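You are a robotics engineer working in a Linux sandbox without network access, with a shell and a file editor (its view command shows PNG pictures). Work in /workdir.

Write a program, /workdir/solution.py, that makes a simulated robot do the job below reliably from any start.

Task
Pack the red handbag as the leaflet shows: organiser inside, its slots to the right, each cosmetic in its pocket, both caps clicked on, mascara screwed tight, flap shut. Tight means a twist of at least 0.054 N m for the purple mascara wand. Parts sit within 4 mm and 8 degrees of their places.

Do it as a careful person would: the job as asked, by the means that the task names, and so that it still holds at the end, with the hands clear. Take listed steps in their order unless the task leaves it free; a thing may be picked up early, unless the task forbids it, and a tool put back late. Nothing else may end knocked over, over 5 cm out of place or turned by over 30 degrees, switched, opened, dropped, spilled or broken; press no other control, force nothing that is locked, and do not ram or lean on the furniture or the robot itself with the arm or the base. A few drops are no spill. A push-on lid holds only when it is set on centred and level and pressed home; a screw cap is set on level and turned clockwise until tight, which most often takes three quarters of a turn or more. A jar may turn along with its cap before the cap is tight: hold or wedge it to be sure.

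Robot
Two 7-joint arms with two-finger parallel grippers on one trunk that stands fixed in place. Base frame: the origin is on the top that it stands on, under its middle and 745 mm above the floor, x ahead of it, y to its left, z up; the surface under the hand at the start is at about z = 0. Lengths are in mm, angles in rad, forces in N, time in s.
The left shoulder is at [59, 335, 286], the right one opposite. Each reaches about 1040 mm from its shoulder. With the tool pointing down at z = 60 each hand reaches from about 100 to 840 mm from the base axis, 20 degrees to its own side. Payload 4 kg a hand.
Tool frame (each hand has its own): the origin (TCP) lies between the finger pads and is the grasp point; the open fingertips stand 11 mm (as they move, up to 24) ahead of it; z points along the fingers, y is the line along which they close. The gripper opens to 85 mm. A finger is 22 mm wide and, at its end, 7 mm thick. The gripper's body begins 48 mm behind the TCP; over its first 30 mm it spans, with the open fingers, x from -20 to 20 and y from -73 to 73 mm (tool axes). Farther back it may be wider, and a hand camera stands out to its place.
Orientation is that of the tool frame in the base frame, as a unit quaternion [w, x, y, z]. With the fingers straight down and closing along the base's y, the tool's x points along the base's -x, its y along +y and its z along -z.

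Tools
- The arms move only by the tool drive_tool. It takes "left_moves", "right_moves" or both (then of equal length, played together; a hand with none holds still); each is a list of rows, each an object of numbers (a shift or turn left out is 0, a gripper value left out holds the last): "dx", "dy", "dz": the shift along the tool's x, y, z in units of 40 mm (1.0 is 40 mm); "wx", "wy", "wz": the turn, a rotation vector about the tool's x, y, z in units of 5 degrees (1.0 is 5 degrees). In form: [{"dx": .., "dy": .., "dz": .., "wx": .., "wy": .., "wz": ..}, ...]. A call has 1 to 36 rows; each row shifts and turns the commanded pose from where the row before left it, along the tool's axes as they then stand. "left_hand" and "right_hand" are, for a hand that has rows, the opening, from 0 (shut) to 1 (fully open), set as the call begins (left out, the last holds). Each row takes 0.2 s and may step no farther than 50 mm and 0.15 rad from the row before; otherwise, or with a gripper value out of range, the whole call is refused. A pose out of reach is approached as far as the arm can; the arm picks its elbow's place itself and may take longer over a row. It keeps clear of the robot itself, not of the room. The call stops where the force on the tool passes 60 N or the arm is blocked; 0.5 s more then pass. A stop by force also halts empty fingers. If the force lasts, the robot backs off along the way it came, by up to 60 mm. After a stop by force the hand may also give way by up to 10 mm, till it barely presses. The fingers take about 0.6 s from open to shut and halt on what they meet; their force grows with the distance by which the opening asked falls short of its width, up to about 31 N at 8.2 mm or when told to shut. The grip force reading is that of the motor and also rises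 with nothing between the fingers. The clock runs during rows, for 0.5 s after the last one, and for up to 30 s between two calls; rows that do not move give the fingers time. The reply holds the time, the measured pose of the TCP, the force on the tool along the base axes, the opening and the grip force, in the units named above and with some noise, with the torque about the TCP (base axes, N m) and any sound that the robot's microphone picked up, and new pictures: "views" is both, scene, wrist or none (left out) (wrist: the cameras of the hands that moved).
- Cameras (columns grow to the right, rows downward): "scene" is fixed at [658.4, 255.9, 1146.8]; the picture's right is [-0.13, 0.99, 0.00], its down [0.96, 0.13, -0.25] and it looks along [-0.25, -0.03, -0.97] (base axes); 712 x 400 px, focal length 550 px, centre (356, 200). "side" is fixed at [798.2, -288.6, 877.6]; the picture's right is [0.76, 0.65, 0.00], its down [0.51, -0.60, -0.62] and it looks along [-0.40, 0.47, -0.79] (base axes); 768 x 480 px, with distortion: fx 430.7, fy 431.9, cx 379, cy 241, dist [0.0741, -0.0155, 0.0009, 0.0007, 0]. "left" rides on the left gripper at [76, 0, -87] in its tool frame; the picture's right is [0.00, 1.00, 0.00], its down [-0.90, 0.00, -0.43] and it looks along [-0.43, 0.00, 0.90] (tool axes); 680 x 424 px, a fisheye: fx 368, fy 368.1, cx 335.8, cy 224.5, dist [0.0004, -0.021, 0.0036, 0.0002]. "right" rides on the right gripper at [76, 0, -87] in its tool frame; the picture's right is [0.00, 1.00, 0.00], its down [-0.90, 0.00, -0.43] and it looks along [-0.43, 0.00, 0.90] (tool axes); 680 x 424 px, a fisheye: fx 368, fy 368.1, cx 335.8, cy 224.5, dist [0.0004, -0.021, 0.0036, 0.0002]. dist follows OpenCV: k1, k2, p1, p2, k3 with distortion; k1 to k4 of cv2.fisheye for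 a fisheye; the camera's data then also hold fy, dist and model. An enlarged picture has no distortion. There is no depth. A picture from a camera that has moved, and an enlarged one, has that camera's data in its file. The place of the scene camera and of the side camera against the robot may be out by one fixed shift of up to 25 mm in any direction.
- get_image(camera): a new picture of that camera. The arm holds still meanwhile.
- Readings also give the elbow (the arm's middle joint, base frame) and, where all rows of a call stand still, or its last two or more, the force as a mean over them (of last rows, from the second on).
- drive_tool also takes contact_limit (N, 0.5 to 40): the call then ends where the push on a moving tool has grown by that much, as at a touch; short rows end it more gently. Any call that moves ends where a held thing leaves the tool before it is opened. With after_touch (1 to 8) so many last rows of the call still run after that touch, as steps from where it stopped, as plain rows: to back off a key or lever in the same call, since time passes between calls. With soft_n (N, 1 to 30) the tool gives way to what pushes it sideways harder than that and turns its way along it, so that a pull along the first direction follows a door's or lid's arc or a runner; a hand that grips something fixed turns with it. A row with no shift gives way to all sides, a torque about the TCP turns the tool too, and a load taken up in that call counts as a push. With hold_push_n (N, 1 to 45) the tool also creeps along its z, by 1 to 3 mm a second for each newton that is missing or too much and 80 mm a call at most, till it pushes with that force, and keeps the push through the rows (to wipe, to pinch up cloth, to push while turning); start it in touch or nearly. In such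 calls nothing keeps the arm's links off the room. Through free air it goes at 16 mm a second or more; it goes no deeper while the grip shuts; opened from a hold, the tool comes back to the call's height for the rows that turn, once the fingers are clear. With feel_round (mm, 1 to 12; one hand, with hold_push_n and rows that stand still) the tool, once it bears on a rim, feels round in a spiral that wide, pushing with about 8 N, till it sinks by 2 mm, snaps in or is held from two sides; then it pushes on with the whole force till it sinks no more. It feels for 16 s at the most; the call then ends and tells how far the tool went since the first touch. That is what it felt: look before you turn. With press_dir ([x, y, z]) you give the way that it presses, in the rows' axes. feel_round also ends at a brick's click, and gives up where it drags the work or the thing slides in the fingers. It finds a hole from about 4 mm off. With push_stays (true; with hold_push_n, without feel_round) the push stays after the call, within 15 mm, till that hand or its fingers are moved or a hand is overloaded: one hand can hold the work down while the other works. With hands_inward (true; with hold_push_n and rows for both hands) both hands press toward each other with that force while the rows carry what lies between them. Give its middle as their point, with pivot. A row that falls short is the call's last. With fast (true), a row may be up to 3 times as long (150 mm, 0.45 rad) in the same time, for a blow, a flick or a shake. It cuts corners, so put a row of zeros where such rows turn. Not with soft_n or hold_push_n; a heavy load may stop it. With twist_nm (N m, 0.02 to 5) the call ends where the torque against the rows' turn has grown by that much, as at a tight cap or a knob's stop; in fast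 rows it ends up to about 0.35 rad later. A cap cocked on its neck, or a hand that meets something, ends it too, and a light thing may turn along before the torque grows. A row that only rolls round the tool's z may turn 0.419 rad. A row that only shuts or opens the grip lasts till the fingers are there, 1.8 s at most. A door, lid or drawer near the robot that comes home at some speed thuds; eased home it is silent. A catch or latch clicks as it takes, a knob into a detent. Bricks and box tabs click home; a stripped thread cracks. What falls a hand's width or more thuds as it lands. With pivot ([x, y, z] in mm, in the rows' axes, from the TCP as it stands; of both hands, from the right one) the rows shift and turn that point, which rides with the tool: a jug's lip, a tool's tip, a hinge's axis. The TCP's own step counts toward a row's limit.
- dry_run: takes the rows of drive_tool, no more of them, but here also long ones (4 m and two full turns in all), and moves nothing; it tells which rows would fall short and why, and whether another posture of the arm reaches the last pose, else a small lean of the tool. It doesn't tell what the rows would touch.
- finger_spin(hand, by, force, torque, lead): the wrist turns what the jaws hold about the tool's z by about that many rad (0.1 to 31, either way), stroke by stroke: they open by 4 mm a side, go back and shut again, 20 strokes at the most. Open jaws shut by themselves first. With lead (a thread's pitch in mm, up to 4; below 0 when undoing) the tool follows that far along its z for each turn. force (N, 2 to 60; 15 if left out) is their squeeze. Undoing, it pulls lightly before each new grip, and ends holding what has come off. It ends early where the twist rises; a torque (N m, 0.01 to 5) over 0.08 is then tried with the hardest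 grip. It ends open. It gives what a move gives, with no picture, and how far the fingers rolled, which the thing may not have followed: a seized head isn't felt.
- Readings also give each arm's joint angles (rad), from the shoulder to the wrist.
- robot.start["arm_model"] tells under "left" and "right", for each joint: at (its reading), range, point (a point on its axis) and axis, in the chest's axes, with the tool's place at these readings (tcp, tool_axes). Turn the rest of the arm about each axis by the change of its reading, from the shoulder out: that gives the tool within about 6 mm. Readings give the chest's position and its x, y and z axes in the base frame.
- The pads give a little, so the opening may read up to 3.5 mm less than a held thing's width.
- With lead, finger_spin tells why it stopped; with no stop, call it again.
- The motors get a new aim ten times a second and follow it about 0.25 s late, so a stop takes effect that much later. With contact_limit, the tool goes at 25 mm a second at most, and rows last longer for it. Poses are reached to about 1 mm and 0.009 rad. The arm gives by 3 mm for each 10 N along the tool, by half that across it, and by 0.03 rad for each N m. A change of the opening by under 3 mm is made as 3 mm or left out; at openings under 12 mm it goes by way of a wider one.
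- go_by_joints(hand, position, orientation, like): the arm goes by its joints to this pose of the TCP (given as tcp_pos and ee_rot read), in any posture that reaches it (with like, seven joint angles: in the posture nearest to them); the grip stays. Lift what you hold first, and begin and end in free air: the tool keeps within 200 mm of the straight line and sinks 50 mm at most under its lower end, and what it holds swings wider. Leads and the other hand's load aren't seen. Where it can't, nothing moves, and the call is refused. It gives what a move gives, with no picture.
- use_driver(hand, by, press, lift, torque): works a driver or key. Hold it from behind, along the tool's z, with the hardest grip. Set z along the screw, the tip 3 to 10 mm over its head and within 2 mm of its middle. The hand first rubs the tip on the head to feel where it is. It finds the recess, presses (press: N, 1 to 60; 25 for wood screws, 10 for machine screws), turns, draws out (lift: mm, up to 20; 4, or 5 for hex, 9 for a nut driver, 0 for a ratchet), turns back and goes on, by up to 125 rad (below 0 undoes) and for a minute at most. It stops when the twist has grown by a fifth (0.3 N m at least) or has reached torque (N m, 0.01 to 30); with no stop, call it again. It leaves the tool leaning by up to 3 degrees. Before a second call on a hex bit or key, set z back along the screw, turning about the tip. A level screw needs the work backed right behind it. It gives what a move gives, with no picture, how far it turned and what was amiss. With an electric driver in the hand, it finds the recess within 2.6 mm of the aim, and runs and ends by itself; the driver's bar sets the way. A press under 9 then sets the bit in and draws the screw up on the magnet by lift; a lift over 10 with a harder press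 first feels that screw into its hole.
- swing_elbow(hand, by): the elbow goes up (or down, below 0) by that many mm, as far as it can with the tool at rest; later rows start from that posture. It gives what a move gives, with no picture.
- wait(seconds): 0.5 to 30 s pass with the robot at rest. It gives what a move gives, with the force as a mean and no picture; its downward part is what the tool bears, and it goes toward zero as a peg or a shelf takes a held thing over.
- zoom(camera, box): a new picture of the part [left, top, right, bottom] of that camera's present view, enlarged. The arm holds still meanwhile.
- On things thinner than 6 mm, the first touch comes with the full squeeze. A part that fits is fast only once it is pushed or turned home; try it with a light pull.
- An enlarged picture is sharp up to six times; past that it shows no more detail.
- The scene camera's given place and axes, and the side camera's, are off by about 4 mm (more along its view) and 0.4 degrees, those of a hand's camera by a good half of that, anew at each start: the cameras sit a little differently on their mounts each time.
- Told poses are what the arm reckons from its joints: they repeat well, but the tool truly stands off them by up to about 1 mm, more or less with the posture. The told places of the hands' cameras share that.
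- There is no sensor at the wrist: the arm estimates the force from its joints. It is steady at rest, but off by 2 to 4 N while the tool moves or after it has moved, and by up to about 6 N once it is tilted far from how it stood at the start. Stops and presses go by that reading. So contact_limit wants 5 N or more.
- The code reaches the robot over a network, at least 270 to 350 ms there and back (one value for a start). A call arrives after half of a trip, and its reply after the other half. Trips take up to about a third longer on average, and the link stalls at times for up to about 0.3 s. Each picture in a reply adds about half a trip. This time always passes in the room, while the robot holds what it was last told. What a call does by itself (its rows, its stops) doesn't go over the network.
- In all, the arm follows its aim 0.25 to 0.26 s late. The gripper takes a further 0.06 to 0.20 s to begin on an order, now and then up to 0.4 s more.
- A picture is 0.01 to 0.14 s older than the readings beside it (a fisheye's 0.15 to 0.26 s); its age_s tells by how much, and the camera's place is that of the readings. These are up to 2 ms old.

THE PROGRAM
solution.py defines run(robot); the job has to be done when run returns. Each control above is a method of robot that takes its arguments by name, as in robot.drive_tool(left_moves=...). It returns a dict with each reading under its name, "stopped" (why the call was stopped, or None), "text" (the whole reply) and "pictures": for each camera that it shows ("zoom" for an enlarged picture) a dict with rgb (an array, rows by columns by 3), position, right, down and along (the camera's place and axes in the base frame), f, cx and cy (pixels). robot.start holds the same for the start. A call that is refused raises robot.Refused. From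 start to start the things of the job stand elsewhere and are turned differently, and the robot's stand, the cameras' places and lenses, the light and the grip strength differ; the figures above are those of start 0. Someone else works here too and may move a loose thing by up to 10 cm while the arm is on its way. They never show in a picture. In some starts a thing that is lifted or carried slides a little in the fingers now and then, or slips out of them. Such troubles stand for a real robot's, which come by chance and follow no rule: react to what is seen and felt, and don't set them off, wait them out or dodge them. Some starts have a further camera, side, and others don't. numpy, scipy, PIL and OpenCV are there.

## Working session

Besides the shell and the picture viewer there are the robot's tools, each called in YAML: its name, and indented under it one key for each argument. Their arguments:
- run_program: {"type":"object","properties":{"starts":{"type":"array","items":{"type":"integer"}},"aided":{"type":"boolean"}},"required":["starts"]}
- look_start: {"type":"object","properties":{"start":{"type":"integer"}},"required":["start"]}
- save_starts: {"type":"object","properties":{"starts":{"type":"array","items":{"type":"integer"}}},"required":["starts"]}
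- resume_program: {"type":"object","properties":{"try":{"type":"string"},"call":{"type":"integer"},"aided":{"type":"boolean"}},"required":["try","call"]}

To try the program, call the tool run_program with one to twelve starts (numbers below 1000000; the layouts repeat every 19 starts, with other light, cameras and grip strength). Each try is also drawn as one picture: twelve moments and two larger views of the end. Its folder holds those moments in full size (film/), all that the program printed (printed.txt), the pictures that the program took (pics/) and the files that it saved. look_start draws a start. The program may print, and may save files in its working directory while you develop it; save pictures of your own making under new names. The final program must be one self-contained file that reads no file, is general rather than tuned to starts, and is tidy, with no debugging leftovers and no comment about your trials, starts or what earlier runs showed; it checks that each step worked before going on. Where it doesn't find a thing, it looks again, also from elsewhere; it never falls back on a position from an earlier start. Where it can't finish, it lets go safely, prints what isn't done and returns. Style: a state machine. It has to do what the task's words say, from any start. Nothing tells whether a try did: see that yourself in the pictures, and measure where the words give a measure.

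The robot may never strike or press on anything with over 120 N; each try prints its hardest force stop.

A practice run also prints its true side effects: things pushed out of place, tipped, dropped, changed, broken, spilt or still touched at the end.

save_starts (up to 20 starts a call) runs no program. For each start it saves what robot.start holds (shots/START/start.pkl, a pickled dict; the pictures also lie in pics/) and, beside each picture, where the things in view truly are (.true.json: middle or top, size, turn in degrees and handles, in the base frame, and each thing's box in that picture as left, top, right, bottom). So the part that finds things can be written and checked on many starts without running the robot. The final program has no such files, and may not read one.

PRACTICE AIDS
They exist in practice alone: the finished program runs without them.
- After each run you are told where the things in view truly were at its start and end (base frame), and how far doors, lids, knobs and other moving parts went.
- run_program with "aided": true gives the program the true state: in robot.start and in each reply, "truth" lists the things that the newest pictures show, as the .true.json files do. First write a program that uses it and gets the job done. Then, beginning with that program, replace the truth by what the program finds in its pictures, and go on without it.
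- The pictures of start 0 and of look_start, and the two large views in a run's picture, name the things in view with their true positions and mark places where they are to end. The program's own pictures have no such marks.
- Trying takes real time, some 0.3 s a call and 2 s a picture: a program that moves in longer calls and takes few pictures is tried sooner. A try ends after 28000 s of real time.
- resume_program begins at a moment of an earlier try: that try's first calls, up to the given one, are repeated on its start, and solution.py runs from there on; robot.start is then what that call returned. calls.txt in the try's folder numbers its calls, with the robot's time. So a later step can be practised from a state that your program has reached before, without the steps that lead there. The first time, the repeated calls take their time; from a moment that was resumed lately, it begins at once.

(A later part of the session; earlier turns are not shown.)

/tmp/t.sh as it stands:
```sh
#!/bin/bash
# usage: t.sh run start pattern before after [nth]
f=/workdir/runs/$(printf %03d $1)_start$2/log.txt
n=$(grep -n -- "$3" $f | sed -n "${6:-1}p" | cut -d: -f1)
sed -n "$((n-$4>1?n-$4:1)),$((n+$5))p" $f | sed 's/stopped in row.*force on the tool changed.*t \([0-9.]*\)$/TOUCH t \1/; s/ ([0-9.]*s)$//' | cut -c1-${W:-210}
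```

```bash
cd /workdir; for a in "96 highlighter" "109 serum" "3 blusher" "4 blusher"; do set -- $a; echo "--- $a"; W=150 /tmp/t.sh 49 $1 "CHAOS dropped $2" 0 130 | grep "search $2\|shot\|TROUBLE\|plan\|refit $2" | sed 's/ #[0-9]* shot/shot/' | awk '/^shot/{printf "%s ",$2; next}{print}' | head -14; done
```

```text
--- 96 highlighter
65 66     search highlighter carton -> highlighter carton [313.8 466.1  30. ] LY 92 0.83 TRUE [313.0, 465.0, 30.0] 35.0 t90
67     search highlighter carton -> highlighter carton [312.4 494.1  58. ] 9.5 0.51 TRUE [313.0, 465.0, 30.0] 35.0 t90
!! TROUBLE the highlighter carton is not where it seemed to be
68     search highlighter carton -> highlighter carton [313.7 466.3  30. ] LY -88 0.81 TRUE [313.0, 465.0, 30.0] 35.0 t90
69 70     search highlighter carton -> highlighter carton [311.9 494.1  58. ] 2.6 0.48 TRUE [313.0, 465.0, 30.0] 35.0 t90
!! TROUBLE the highlighter carton is not where it seemed to be
71     search highlighter carton -> highlighter carton [313.8 465.9  30. ] LY -87 0.83 TRUE [313.0, 465.0, 30.0] 35.0 t90
72     search highlighter carton -> highlighter carton [312.2 493.3  58. ] 2.6 0.55 TRUE [313.0, 465.0, 30.0] 35.0 t90
!! TROUBLE the highlighter carton is not where it seemed to be
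73     search highlighter carton -> highlighter carton [314.  465.8  30. ] LY -87 0.85 TRUE [313.0, 465.0, 30.0] 35.0 t90
74     search highlighter carton -> highlighter carton [312.1 493.9  58. ] 2.5 0.55 TRUE [313.0, 465.0, 30.0] 35.0 t90
    refit highlighter carton [312.1 493.9  58. ] 2.6 share 0.31 moved [-0.  0.  0.] TRUE [313.0, 465.0, 30.0] 35.0 t90 ov103
    plan highlighter carton left cost 2.30 direct False tcp [312. 494.  97.] psi 93 axis [ 0.  0. -1.] open 60 out 1 landing highlighter carton [413. 
75     refit highlighter carton [311.6 493.5  58. ] 2.6 share 0.31 moved [-0.5 -0.5  0. ] TRUE [313.0, 465.0, 30.0] 35.0 t90 ov104
--- 109 serum
97 98     search serum -> serum [408.7 542.3  36. ] LY -43 0.49 TRUE [379.0, 572.0, 36.0] 46.0 t90
99     search serum -> serum [378.9 570.5  36. ] LY 135 0.54 TRUE [379.0, 572.0, 36.0] 46.0 t90
100     search serum -> serum [380.6 570.8  36. ] LY 134 0.51 TRUE [379.0, 572.0, 36.0] 46.0 t90
101     search serum -> serum [373.9 567.5  36. ] LY 145 0.44 TRUE [379.0, 572.0, 36.0] 46.0 t90
102     search serum -> serum [376.5 571.4  36. ] LY 135 0.55 TRUE [379.0, 572.0, 36.0] 46.0 t90
103     search serum -> serum [378.  569.3  36. ] LY 135 0.57 TRUE [379.0, 572.0, 36.0] 46.0 t90
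104 105     search serum -> serum [377.8 571.1  36. ] LY 135 0.52 TRUE [379.0, 572.0, 36.0] 46.0 t90
!! TROUBLE the serum is not where it seemed to be
106     search serum -> serum [379.7 569.1  36. ] LY 136 0.48 TRUE [379.0, 572.0, 36.0] 46.0 t90
107     search serum -> serum [379.9 570.1  36. ] LY 134 0.49 TRUE [379.0, 572.0, 36.0] 46.0 t90
108     search serum -> serum [379.2 570.1  36. ] LY 134 0.52 TRUE [379.0, 572.0, 36.0] 46.0 t90
109     search serum -> serum [410.4 540.2  36. ] LY -43 0.49 TRUE [379.0, 572.0, 36.0] 46.0 t90
110     search serum -> serum [380.  571.3  36. ] LY 135 0.56 TRUE [379.0, 572.0, 36.0] 46.0 t90
111 112     search serum -> serum [377.9 570.9  36. ] LY 135 0.51 TRUE [379.0, 572.0, 36.0] 46.0 t90
--- 3 blusher
74 75     search blusher compact -> blusher compact [392.  615.4  28. ] LY -4 0.90 TRUE [392.0, 615.0, 28.0] 113.0 t90
76 77     search blusher compact -> blusher compact [369.8 615.7  52. ] 73.5 0.41 TRUE [392.0, 615.0, 28.0] 113.0 t90
!! TROUBLE the blusher compact is not where it seemed to be
78     search blusher compact -> blusher compact [391.3 614.3  28. ] LY -3 0.96 TRUE [392.0, 615.0, 28.0] 113.0 t90
79 80     search blusher compact -> blusher compact [416.1 611.5  52. ] 86.7 0.42 TRUE [392.0, 615.0, 28.0] 113.0 t90
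!! TROUBLE the blusher compact is not where it seemed to be
81     search blusher compact -> blusher compact [391.8 614.3  28. ] LY -4 0.95 TRUE [392.0, 615.0, 28.0] 113.0 t90
82 83     search blusher compact -> blusher compact [416.4 611.8  52. ] 86.4 0.42 TRUE [392.0, 615.0, 28.0] 113.0 t90
!! TROUBLE the blusher compact is not where it seemed to be
84     search blusher compact -> blusher compact [391.7 613.9  28. ] LY -3 0.93 TRUE [392.0, 615.0, 28.0] 113.0 t90
85 86     search blusher compact -> blusher compact [416.4 612.8  52. ] 86.5 0.41 TRUE [392.0, 615.0, 28.0] 113.0 t90
!! TROUBLE the blusher compact is not where it seemed to be
87     search blusher compact -> blusher compact [392.  614.1  28. ] LY -4 0.94 TRUE [392.0, 615.0, 28.0] 113.0 t90
88 89     search blusher compact -> blusher compact [368.3 613.9  52. ] 86.5 0.42 TRUE [392.0, 615.0, 28.0] 113.0 t90
--- 4 blusher
79 80     search blusher compact -> blusher compact [374.2 528.1  28. ] LY 79 0.83 TRUE [375.0, 529.0, 28.0] -88.0 t90
81 82     search blusher compact -> blusher compact [376.7 548.1  52. ] 151.4 0.35 TRUE [375.0, 529.0, 28.0] -88.0 t90
!! TROUBLE the blusher compact is not where it seemed to be
83     search blusher compact -> blusher compact [368.6 505.3  52. ] 167.4 0.50 TRUE [375.0, 529.0, 28.0] -88.0 t90
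84     search blusher compact -> blusher compact [373.4 528.1  28. ] LY -101 0.69 TRUE [375.0, 529.0, 28.0] -88.0 t90
85 86     search blusher compact -> blusher compact [377.4 545.4  52. ] 168.5 0.43 TRUE [375.0, 529.0, 28.0] -88.0 t90
!! TROUBLE the blusher compact is not where it seemed to be
87     search blusher compact -> blusher compact [373.4 528.7  28. ] LY 79 0.89 TRUE [375.0, 529.0, 28.0] -88.0 t90
88 89     search blusher compact -> blusher compact [377.9 545.2  52. ] 168.6 0.39 TRUE [375.0, 529.0, 28.0] -88.0 t90
!! TROUBLE the blusher compact is not where it seemed to be
90     search blusher compact -> blusher compact [ -9.5 410.2  30. ] 3.7 0.48 TRUE [375.0, 529.0, 28.0] -88.0 t90
91     search blusher compact -> blusher compact [290.4 416.   52. ] 50.3 0.74 TRUE [375.0, 529.0, 28.0] -88.0 t90
    search blusher compact -> None 0.00 TRUE [375.0, 529.0, 28.0] -88.0 t90
    plan none
```

```bash
cd /workdir; cat src/b_view.py
```

```text
# ---------------------------------------------------------------- pictures

CAMERA_AXES = ("right", "down", "along")
MIXED = np.array([[0.3, 0.3, 0.3], [1.0, -1.0, 0.0], [0.5, 0.5, -1.0]])
# Against the grey of the board: hue and how far it may stray (degrees), range of saturation, range of value.
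COLOURS = {"red": (350, 18, 0.28, 1.0, 0.06, 1.3), "pink": (343, 16, 0.16, 0.42, 0.55, 3.0),
           "gold": (44, 11.5, 0.32, 1.0, 0.25, 3.0), "orange": (25, 7.5, 0.42, 1.0, 0.3, 3.0),
           "beige": (22, 11, 0.14, 0.38, 0.3, 3.0), "teal": (178, 22, 0.22, 1.0, 0.15, 3.0),
           "purple": (266, 20, 0.2, 1.0, 0.1, 3.0), "black": (0, 180, 0.0, 0.25, 0.0, 0.56)}
LOOKALIKES = {"pink": "red", "black": "red", "red": "pink"}
# By how much each colour exceeds its surroundings in red, green and blue.
SENSES = {"gold": [0.5, 0.3, -0.8], "red": [0.9, -0.7, -0.2], "purple": [0.2, -0.8, 0.6], "teal": [-0.9, 0.5, 0.4],
          "orange": [0.8, 0.0, -0.8], "pink": [0.8, -0.8, 0.0], "black": [-0.33, -0.33, -0.33]}


class Camera:
    """What is learnt about a camera: its shift and turn away from where it is told to be, and its grey."""

    def __init__(self, picture):
        self.picture, self.mount = picture, np.zeros(6)
        self.grey, self.balanced = np.median(picture["rgb"].reshape(-1, 3), 0), False


class View:
    """A picture with its camera and with what stood in front of that, as pairs of a thing and its place."""

    def __init__(self, picture, camera, screens=()):
        self.picture, self.camera, self.screens = picture, camera, list(screens)
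        self.rgb = cv2.GaussianBlur(picture["rgb"].astype(np.float32), (0, 0), 0.7)
        self.height, self.width = self.rgb.shape[:2]
        self.told_axes = np.array([picture[k] for k in CAMERA_AXES], float)
        self.told_at = np.array(picture["position"], float)
        self.focal = np.array([picture["f"], picture.get("fy", picture["f"])], float)
        self.centre = np.array([picture["cx"], picture["cy"]], float) - 0.5

    def frame(self, mount=None):
        mount = self.camera.mount if mount is None else mount
        return rotvec(mount[3:]) @ self.told_axes, self.told_at + self.told_axes.T @ mount[:3]

    @property
    def eye(self):
        return self.frame()[1]

    def project(self, points, mount=None):
        axes, eye = self.frame(mount)
        q = (np.asarray(points, float) - eye) @ axes.T
        model, k = self.picture.get("model"), self.picture.get("dist")
        if model == "fisheye":
            r = np.hypot(q[..., 0], q[..., 1]) + 1e-9
            a = np.minimum(np.arctan2(r, q[..., 2]), 1.5)
            flat = q[..., :2] * (a * (1 + k[0] * a**2 + k[1] * a**4 + k[2] * a**6 + k[3] * a**8) / r)[..., None]
        else:
            flat = q[..., :2] / np.maximum(q[..., 2:], 1.0)
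            if model == "radial":
                r2 = np.minimum((flat**2).sum(-1, keepdims=True), 2.0)
                flat = flat * (1 + k[0] * r2 + k[1] * r2**2)
        return flat * self.focal + self.centre

    def rays(self, pixels):
        flat = (np.asarray(pixels, float) - self.centre) / self.focal
        model, k = self.picture.get("model"), self.picture.get("dist")
        seen = np.linalg.norm(flat, axis=-1, keepdims=True) + 1e-9
        a = seen
        for _ in range(8 * bool(model)):
            a = seen / (1 + k[0] * a**2 + k[1] * a**4 + (k[2] * a**6 + k[3] * a**8) * (model == "fisheye"))
        side, ahead = (np.sin(a), np.cos(a)) if model == "fisheye" else (a, np.ones_like(a))
        return unit(np.concatenate([flat / seen * side, ahead], -1) @ self.frame()[0])

    def on_level(self, pixels, z):
        rays, eye = self.rays(pixels), self.eye
        return eye + rays * (z - eye[2]) / np.minimum(rays[..., 2:], -1e-3)

    def shows(self, pixels, margin=3):
        return ((pixels >= margin) & (pixels <= [self.width - 1 - margin, self.height - 1 - margin])).all(-1)

    def sample(self, image, pixels):
        flat = pixels.reshape(len(pixels), -1, 2).astype(np.float32)
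        found = cv2.remap(image, flat[..., 0], flat[..., 1], cv2.INTER_LINEAR, borderMode=cv2.BORDER_REPLICATE)
        return found.reshape(pixels.shape[:-1] + image.shape[2:])

    def coloured(self, colour, pixels=None):
        """Which of these pixels, or of all, have this colour."""
        rgb = self.rgb if pixels is None else self.sample(self.rgb, pixels[:, None])
        hue, saturation, value = cv2.split(cv2.cvtColor((rgb / self.camera.grey).astype(np.float32), cv2.COLOR_RGB2HSV))
        middle, stray, pale, strong, dark, bright = COLOURS[colour]
        mask = (np.abs((hue - middle + 180) % 360 - 180) <= stray) & (pale <= saturation) & (saturation <= strong)
        mask &= (dark <= value) & (value <= bright)
        return mask if pixels is None else mask[:, 0]

    def edges(self, points, tangents, outward, reach, colour):
        """Search across each model edge, reach mm either way, for the best step from outside to this colour.

        With no colour, any step will do.
        Gives the pixels found, the normals, mm per pixel and the height of each step.
        """
        pixels = self.project(points)
        along = unit(self.project(points + 0.2 * tangents) - pixels)
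        normals = np.stack([along[:, 1], -along[:, 0]], 1)
        normals *= np.where(((self.project(points + 0.2 * outward) - pixels) * normals).sum(1) < 0, -1, 1)[:, None]
        scale = np.maximum((points - self.eye) @ self.told_axes[2], 20.0) / self.focal[0]
        half = int(np.clip(np.ceil(reach / np.median(scale)), 2, 70))
        offsets = np.arange(-half - 2, half + 3)
        grid = pixels[:, None] + offsets[None, :, None] * normals[:, None]
        profile = sum(self.sample(self.rgb, grid + k * along[:, None]) for k in (-3, -1.5, 0, 1.5, 3)) / 5
        step = (profile[:, 1:-3] - profile[:, 3:-1]) * 0.7 + (profile[:, :-4] - profile[:, 4:]) * 0.3
        score = np.linalg.norm(step @ MIXED.T, axis=2) if colour is None else step @ SENSES[colour]
        peaks = np.zeros_like(score)
        inner = score[:, 1:-1]
        peaks[:, 1:-1] = inner * ((inner >= score[:, :-2]) & (inner >= score[:, 2:]))
        best = np.clip((peaks * (1 - 0.5 * (offsets[2:-2] / half) ** 2)).argmax(1), 1, score.shape[1] - 2)
        index = np.arange(len(points))
        before, top, after = (score[index, best + k] for k in (-1, 0, 1))
        fine = np.clip(0.5 * (before - after) / np.minimum(before - 2 * top + after, -1e-3), -0.5, 0.5)
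        found = pixels + (best - half + fine)[:, None] * normals
        return found, normals, scale, peaks[index, best] * self.shows(found) * self.shows(pixels)


def fit_edges(views, outline, guess, spread, reaches=(4.0, 2.0, 1.0, 0.6), mount_spread=None):
    """Fit a model's parameters to the edges in the views, and on request the camera's mount with them.

    outline(parameters, view, hide) gives groups of (points, tangents, outward, colour, visible).
    Gives the parameters and the share of the visible outline that lies on an edge.
    """
    guess, spread = np.array(guess, float), np.array(spread, float)
    count, mount = len(guess), views[0].camera.mount
    if mount_spread is not None:
        guess, spread = np.r_[guess, mount], np.r_[spread, mount_spread]
    now, share = np.zeros(len(guess)), 0.0
    for reach in reaches:
        values = guess + now * spread
        found, total = [], 0
        for view in views:
            for number, (points, tangents, outward, colour, visible) in enumerate(outline(values[:count], view, True)):
                keep = np.flatnonzero(visible & view.shows(view.project(points)))
                if len(keep):
                    pixels, normals, scale, height = view.edges(points[keep], tangents[keep], outward[keep], reach, colour)
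                    good = height > 2.5
                    weight = np.clip(height / 10.0, 0.3, 1.0)
                    found.append((view, number, keep[good], pixels[good], normals[good], scale[good], weight[good]))
                    total += len(keep)
        if sum(len(f[2]) for f in found) < 8:
            return values[:count], 0.0
        weights = np.concatenate([f[6] for f in found])
        pixel_size = np.concatenate([f[5] for f in found])

        def misses(x):
            values = guess + x * spread
            trial = values[count:] if mount_spread is not None else None
            groups = {id(view): outline(values[:count], view, False) for view in views}
            return np.concatenate([((view.project(groups[id(view)][number][0][keep], trial) - pixels) * normals).sum(1)
                                   * scale for view, number, keep, pixels, normals, scale, _ in found])

        miss = misses(now)
        slopes = np.stack([(misses(now + 0.01 * e) - miss) / 0.01 for e in np.eye(len(now))], 1)
        change, width = np.zeros(len(now)), np.maximum(0.25 * reach, 0.5 * pixel_size)
        for _ in range(12):
            w = weights / (1 + ((miss + slopes @ change) / width) ** 2) ** 2 / (3.0 * width) ** 2
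            change = -np.linalg.solve(slopes.T @ (slopes * w[:, None]) + np.eye(len(now)), slopes.T @ (w * miss) + now)
        now = now + change
        share = float((np.abs(miss + slopes @ change) < np.maximum(0.35, 0.8 * pixel_size)).sum() / total)
        if mount_spread is not None:
            mount[:] = (guess + now * spread)[count:]
    return (guess + now * spread)[:count], share


def ring(centre, radius, count=36, axes=np.eye(3)):
    """Points, tangents and outward directions of a circle about the third of the axes."""
    a = np.arange(count) * 2 * np.pi / count
    outward = np.cos(a)[:, None] * axes[:, 0] + np.sin(a)[:, None] * axes[:, 1]
    return np.asarray(centre) + radius * outward, np.cross(axes[:, 2], outward), outward


def oblong(centre, half_x, half_y, corner=0.0, counts=(10, 10)):
    """The same for a level rectangle with rounded corners."""
    parts = []
    for k in range(4):
        out, tangent = heading(k * np.pi / 2), heading((k + 1) * np.pi / 2)
        depth, half = (half_x, half_y) if k % 2 == 0 else (half_y, half_x)
        s = (np.arange(counts[k % 2]) + 0.5) / counts[k % 2] * 2 - 1
        points = depth * out + s[:, None] * (half - max(corner, 1.0)) * tangent
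        parts.append((points, np.tile(tangent, (len(s), 1)), np.tile(out, (len(s), 1))))
        if corner > 3:
            arc = np.array([heading((k + a) * np.pi / 2) for a in (0.15, 0.38, 0.62, 0.85)])
            parts.append(((depth - corner) * out + (half - corner) * tangent + corner * arc, np.cross(UP, arc), arc))
    points, tangents, outward = (np.concatenate(p) for p in zip(*parts))
    return points + centre, tangents, outward


def joined(curves):
    return tuple(np.concatenate(p) for p in zip(*curves))
```

```bash
cd /workdir && wc -l src/*.py dev/*.py && cat src/d_world.py
```

```text
   310 src/a_motion.py
   190 src/b_view.py
   207 src/c_models.py
   298 src/d_world.py
   365 src/e_hands.py
   570 src/f_job.py
    69 dev/base.py
     3 dev/build.py
    25 dev/cam.py
    55 dev/dv.py
    30 dev/exp.py
   119 dev/hooks.py
    19 dev/kin.py
    18 dev/m1.py
    13 dev/m2.py
     9 dev/m3.py
    18 dev/mont.py
    21 dev/sol_chaos.py
     2 dev/sol_dev.py
     8 dev/sol_rel.py
    30 dev/tr.py
  2379 total
# ---------------------------------------------------------------- what is known of the table

FLAT, ON_SIDE, ABOUT_TURN = rotvec([QUARTER, 0, 0]), rotvec([0, QUARTER, 0]), Place.level(np.zeros(3), np.pi)


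def upright(place):
    return bool(place.axis[2] > 0.9)


def lying(place):
    return bool(abs(place.axis[2]) < 0.5)


def postures(thing):
    """The axes that the thing can have when it rests on a level top."""
    turns = [about_z(angle) for angle in np.radians(np.arange(0, 360, 20))]
    if isinstance(thing, Turned):
        return [np.eye(3)] + [turn @ FLAT for turn in turns]
    if isinstance(thing, Slab):
        return [turn @ tilt for tilt in (np.eye(3), FLAT, ON_SIDE) for turn in turns[:9]]
    return turns


def unexplained(colour, theirs):
    """Where a colour that is seen can't be that of the known things there, which have these colours."""
    return (theirs != colour) & (theirs != "robot") & (theirs != LOOKALIKES.get(colour, colour))


class Patch:
    """The part of a view round a point, as a grid of rays, against which places of a thing are tried."""

    def __init__(self, world, view, thing, centre, radius):
        self.thing, self.eye = thing, view.eye
        sight = unit(centre - self.eye)
        across = unit(np.cross(sight, view.told_axes[1]))
        steps = np.linspace(-radius, radius, int(np.clip(radius, 44, 64)))
        points = centre + (steps[:, None, None] * across + steps[None, :, None] * np.cross(sight, across)).reshape(-1, 3)
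        pixels = view.project(points)
        self.rays, self.cell = unit(points - self.eye), (steps[1] - steps[0]) ** 2
        self.colours = sorted({solid.colour for solid in thing.solids} & {thing.colour, "red"})
        self.depth, theirs = world.depth(self.eye, self.rays, [thing], view.screens)
        shown = view.shows(pixels, 1) & (sight @ view.told_axes[2] > 0.3)
        self.depth[~shown] = 0.0
        self.seen = np.array([view.coloured(colour, pixels) & shown for colour in self.colours])
        self.unexplained = self.seen & np.array([unexplained(colour, theirs) for colour in self.colours])
        self.blobs = cv2.connectedComponents(self.unexplained.any(0).reshape(len(steps), -1).astype(np.uint8))[1].ravel()

    def compare(self, place):
        """The rays that should show the thing's colours if it were there, and those that do in the blobs that it meets."""
        entries = self.thing.entries(place.within(self.eye), self.rays @ place.axes)
        front = entries.min(0) < self.depth
        tints = np.array([str(solid.colour) for solid in self.thing.solids])[entries.argmin(0)]
        met = np.isin(self.blobs, self.blobs[front]) if self.blobs[front].any() else True
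        return np.array([front & (tints == colour) for colour in self.colours]), self.seen & front | self.unexplained & met

    def overlap(self, place):
        """The areas, in square mm, where picture and model agree and where either has the colours."""
        expected, seen = self.compare(place)
        return np.array([(expected & seen).sum(), (expected | seen).sum() * expected.any()]) * self.cell

    def aligned(self, place, limit):
        """The place, shifted on the level by at most limit so that its colour is centred on what is seen."""
        expected, seen = (rays[self.colours.index(self.thing.colour)] for rays in self.compare(place))
        if not expected.any() or not seen.any():
            return place
        here, there = self.rays[expected].mean(0), self.rays[seen].mean(0)
        shift = (place.out(self.thing.middle)[2] - self.eye[2]) * (there / there[2] - here / here[2])
        return place.shifted(shift * min(1.0, limit / (np.linalg.norm(shift) + 1e-9)))


class World:
    """The places of the things that have been found."""

    def __init__(self, shoulders):
        posts = [disc(55.0, 0.0, 70.0, "robot"), disc(35.0, 0.0, 900.0, "robot")]
        for x, y, z in shoulders:
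            posts += [disc(54.0, 0.0, z, "robot", (x, y)), disc(68.0, z - 70.0, z + 400.0, "robot", (x, y))]
        self.trunk = Thing("robot", None, posts)
        self.places = {self.trunk: Place(np.zeros(3))}

    def others(self, without):
        return [(thing, place) for thing, place in self.places.items() if thing not in without]

    def inside_board(self, p):
        """How far the point lies within the board's edge."""
        return float((BOARD.half - np.abs(self.places[BOARD].within(p)[:2])).min()) if BOARD in self.places else -100.0

    def in_bag(self, p):
        return BAG in self.places and bool(BAG.inside.distance(at_height(self.places[BAG].within(p), RIM)) < 0)

    def supports(self, thing, p, slack):
        """The heights of the tops that the thing may rest on within slack of this point."""
        if isinstance(thing, Bag):
            return [0.0]
        inside = self.inside_board(p)
        heights = [BOARD_TOP] * int(inside > -slack) + [0.0] * int(inside < slack)
        if self.in_bag(p):
            lined = thing is not ORGANISER and ORGANISER in self.places and self.in_bag(self.places[ORGANISER].origin)
            heights.append(BAG_FLOOR + DECK * lined)
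        return heights

    @staticmethod
    def resting(thing, axes, p, height):
        """The place of the thing with these axes, on a top of this height, with its middle over p."""
        low = 0.0 if isinstance(thing, Bag) else (thing.corners @ axes.T)[:, 2].min()
        return Place(at_height(p - axes @ thing.middle, height - low), axes)

    def clearances(self, points, without, enough):
        """The least distance of the points from each thing, if that is less than enough."""
        for thing, place in self.others(without):
            q = place.within(points)
            near = (np.abs(q - thing.middle) < np.abs(thing.corners - thing.middle).max(0) + max(enough, 0.0)).all(1)
            yield float(thing.distance(q[near]).min(initial=enough)) if near.any() else enough

    def room(self, points, corners, without=(), enough=30.0):
        """The least of these, the table counted in, for points that ride along straight lines through the corners."""
        for pose in [*corners[:1], *between(corners, 14.0)]:
            moved = pose.out(points)
            enough = min(moved[:, 2].min(), *self.clearances(moved, without, enough))
            if enough < 0.0:
                break
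        return enough

    def depth(self, eye, rays, without=(), screens=()):
        """How far along each ray the nearest thing is, and its colour."""
        nearest, colours = np.full(len(rays), np.inf), np.full(len(rays), None)
        for thing, place in [*self.others(without), *screens]:
            line = place.out(thing.middle) - eye
            near = np.flatnonzero(line @ line - (rays @ line) ** 2 < thing.radius**2)
            if len(near):
                entries = thing.entries(place.within(eye), rays[near] @ place.axes)
                closer = entries.min(0) < nearest[near]
                nearest[near[closer]] = entries.min(0)[closer]
                colours[near[closer]] = np.array([solid.colour for solid in thing.solids], object)[entries.argmin(0)[closer]]
        return nearest, colours

    def visible(self, eye, points, without=(), screens=()):
        return self.depth(eye, unit(points - eye), without, screens)[0] > np.linalg.norm(points - eye, axis=1) - 1.5

    def balance(self, view):
        """Learn the camera's grey from the board, once that is in view."""
        if BOARD in self.places and not view.camera.balanced:
            points = self.places[BOARD].out(np.mgrid[-150:151:10, -370:371:10, BOARD_TOP:BOARD_TOP + 1].reshape(3, -1).T)
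            pixels = view.project(points)
            keep = view.shows(pixels) & self.visible(view.eye, points, (), view.screens)
            if keep.sum() > 100:
                view.camera.grey = np.median(view.sample(view.rgb, pixels[keep, None])[:, 0], 0)
                view.camera.balanced = True

    def outline(self, thing, place, view, hide):
        """The thing's contour in the base frame; with hide, less what it or anything else hides."""
        groups, eye = [], place.within(view.eye)
        for points, tangents, outward, colour, visible in thing.outline(eye):
            if hide and visible.any():
                beside = points + 0.8 * outward
                own = thing.entries(eye, unit(beside - eye)).min(0) > np.linalg.norm(beside - eye, axis=1) - 1.5
                both_sides = place.out(np.concatenate([beside, points - 2.0 * outward]))
                visible = visible & own & self.visible(view.eye, both_sides, [thing], view.screens).reshape(2, -1).all(0)
            groups.append((place.out(points), tangents @ place.axes.T, outward @ place.axes.T, colour, visible))
        return groups

    def fit(self, views, thing, guess, frame, spread, reaches=(4.0, 2.0, 1.0, 0.6), mount_spread=None):
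        """Refine a place by the edges; spread is how far it may shift along and turn about the frame's axes.

        Gives the place and the share of its outline that was found.
        """
        free, inner = np.flatnonzero(spread), frame.inverse() @ guess

        def moved(values):
            change = np.zeros(6)
            change[free] = values
            return frame.nudged(change) @ inner

        values, share = fit_edges(views, lambda v, view, hide: self.outline(thing, moved(v), view, hide),
                                  np.zeros(len(free)), np.array(spread, float)[free], reaches, mount_spread)
        return moved(values), share

    def refit(self, views, thing, guess, reaches=(4.0, 2.0, 1.0, 0.6), mount_spread=None):
        """The same for a thing that rests on a level top."""
        turn = 0.0 if isinstance(thing, Turned) and not lying(guess) else reaches[0] / thing.radius
        spread = [reaches[0], reaches[0], 0, 0, 0, turn]
        return self.fit(views, thing, guess, Place(guess.out(thing.middle)), spread, reaches, mount_spread)

    def hollowness(self, view, thing, place):
        """By what share the middle of the end that faces the camera is darker than its rim, and which end that is."""
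        end = thing.length * (place.within(view.eye)[2] > thing.middle[2])
        bore, outer = thing.hollow[1], thing.half[0]
        rim, middle = (np.concatenate([ring([0, 0, end], radius, 24)[0] for radius in radii])
                       for radii in ([(bore + outer) / 2], [0.25 * bore, 0.5 * bore, 0.7 * bore]))
        levels = []
        for points in (place.out(rim), place.out(middle)):
            pixels = view.project(points)
            keep = view.shows(pixels) & self.visible(view.eye, points, [thing], view.screens)
            if keep.mean() < 0.4:
                return None, end
            levels.append(np.median(view.sample(view.rgb, pixels[keep, None]).sum(-1)))
        return 1.0 - levels[1] / levels[0], end

    def evidence(self, view, thing, place):
        """How many points of the thing's outline are found in the view, less a part of those that are not."""
        place, share = self.refit([view], thing, place)
        groups = self.outline(thing, place, view, True)
        return (share - 0.3) * sum((visible & view.shows(view.project(points))).sum() for points, *_, visible in groups)

    def oriented(self, views, thing, place):
        """The thing's place, turned end for end if its pockets, its opening or its neck are seen at the other end."""
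        if thing is ORGANISER:
            return max((place, place @ ABOUT_TURN),
                       key=lambda way: sum(self.refit([view], thing, way, (8.0, 4.0, 2.5, 1.2))[1] for view in views))
        if not (thing.hollow or isinstance(thing, Turned) and lying(place)):
            return place
        other, vote = place @ Place(2 * thing.body.place.origin, rotvec([0, np.pi, 0])), 0.0
        if not self.fits_in(thing, other):
            return place
        for view in views:
            if thing.hollow:
                darker, end = self.hollowness(view, thing, self.refit([view], thing, place)[0])
                vote += 0.0 if darker is None else (darker - 0.15) * (1 if end == thing.hollow[0] else -1)
            else:
                vote += self.evidence(view, thing, place) - self.evidence(view, thing, other)
        return other if vote < 0 else place

    def fits_in(self, thing, place):
        """Whether the thing can be there without reaching far into the board or the bag."""
        return all(other.distance(self.places[other].within(place.out(thing.skin))).min() > -5.0
                   for other in (BOARD, BAG) if other in self.places and thing is not BAG)

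    def patches(self, views, thing, place, margin=22.0):
        return [Patch(self, view, thing, place.out(thing.middle), thing.radius + margin) for view in views]

    @staticmethod
    def agreement(patches, place, slack=3.0):
        """How well the colours bear this place out, from 0 to 1; each view may be off by slack."""
        shared, either = sum(patch.overlap(patch.aligned(place, slack)) for patch in patches)
        return shared / max(either, 1.0) * min(1.0, shared / 120.0)

    def borne_out(self, views, thing, place, slack=3.0):
        return self.agreement(self.patches(views, thing, place), place, slack)

    def centred(self, view, thing, place):
        """The place, shifted by a little onto the thing's colour."""
        return self.patches([view], thing, place)[0].aligned(place, 12.0)

    def blobs(self, view, thing):
        """The points, at the height of the thing's middle, of patches of its colour that nothing known explains."""
        mask = cv2.morphologyEx(view.coloured(thing.colour).astype(np.uint8), cv2.MORPH_CLOSE, np.ones((3, 3)))
        count, labels, stats, _ = cv2.connectedComponentsWithStats(mask)
        found = []
        for k in np.flatnonzero(stats[1:, 4] >= 12) + 1:
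            pixels = np.argwhere(labels == k)[::1 + stats[k, 4] // 400, ::-1].astype(float)
            new = unexplained(thing.colour, self.depth(view.eye, view.rays(pixels), [thing], view.screens)[1])
            if new.mean() > 0.3:
                point = view.on_level(pixels[new].mean(0), thing.middle[2])
                area = stats[k, 4] * new.mean() * (np.linalg.norm(point - view.eye) / view.focal[0]) ** 2
                if 0.04 < area / thing.radius**2 < 8.0 and 50 < np.linalg.norm(point[:2]) < 950 and point[0] > -50:
                    found.append((area, point))
        return [point for _, point in sorted(found, key=lambda blob: -blob[0])[:4]]

    def candidates(self, view, thing, point):
        """The likeliest places of the thing for the blob at this point."""
        patch, trials = Patch(self, view, thing, point, thing.radius + 30.0), []

        def trial(axes, p, height):
            place = self.resting(thing, axes, p, height)
            for _ in range(2):
                place = patch.aligned(place, 60.0)
            return self.agreement([patch], place, 0.0), height, place

        for height in self.supports(thing, point, 40.0):
            found = sorted((trial(axes, point, height) for axes in postures(thing)), key=lambda t: -t[0] - 0.2 * upright(t[2]))
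            trials += [entry for entry in found[:3] if entry[0] > 0.25]
        for best in trials:
            for angle in (0.12, 0.06, 0.03) * (lying(best[2]) or not isinstance(thing, Turned)):
                _, height, place = best
                turned = [trial(about_z(a) @ place.axes, place.out(thing.middle), height) for a in (-angle, angle)]
                best = max([best] + turned, key=lambda t: t[0])
            if best[1] in self.supports(thing, best[2].out(thing.middle), 4.0) and self.fits_in(thing, best[2]):
                yield best[2]
                if thing is ORGANISER:
                    yield best[2] @ ABOUT_TURN

    def search(self, views, thing, likely=(), newest=2):
        """The place that best explains the views, and how well it does.

        The likely places are tried, and all that fit a patch of the thing's colour in the newest views.
        """
        best = (None, 0.0)
        for view in views[-newest:]:
            guesses = [(place, None) for point in self.blobs(view, thing) for place in self.candidates(view, thing, point)]
            guesses += [(guess, place) for place in likely for guess in (place, self.centred(view, thing, place))]
            slack = 3.5 if view.camera.mount.any() else 10.0
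            for place, home in guesses:
                place, share = self.refit([view], thing, place, (4.0 + thing.radius / 30, 2.5, 1.2))
                bonus = 0.08 - 0.04 * max(0.0, apart(place.origin, home.origin) - slack) if home else 0.0
                remote = max(0.0, -self.inside_board(place.origin) - 150.0) / 800.0
                score = 0.75 * self.borne_out(views, thing, place) + 0.25 * share + bonus - remote
                best = max(best, (place, score), key=lambda entry: entry[1])
        return best
```

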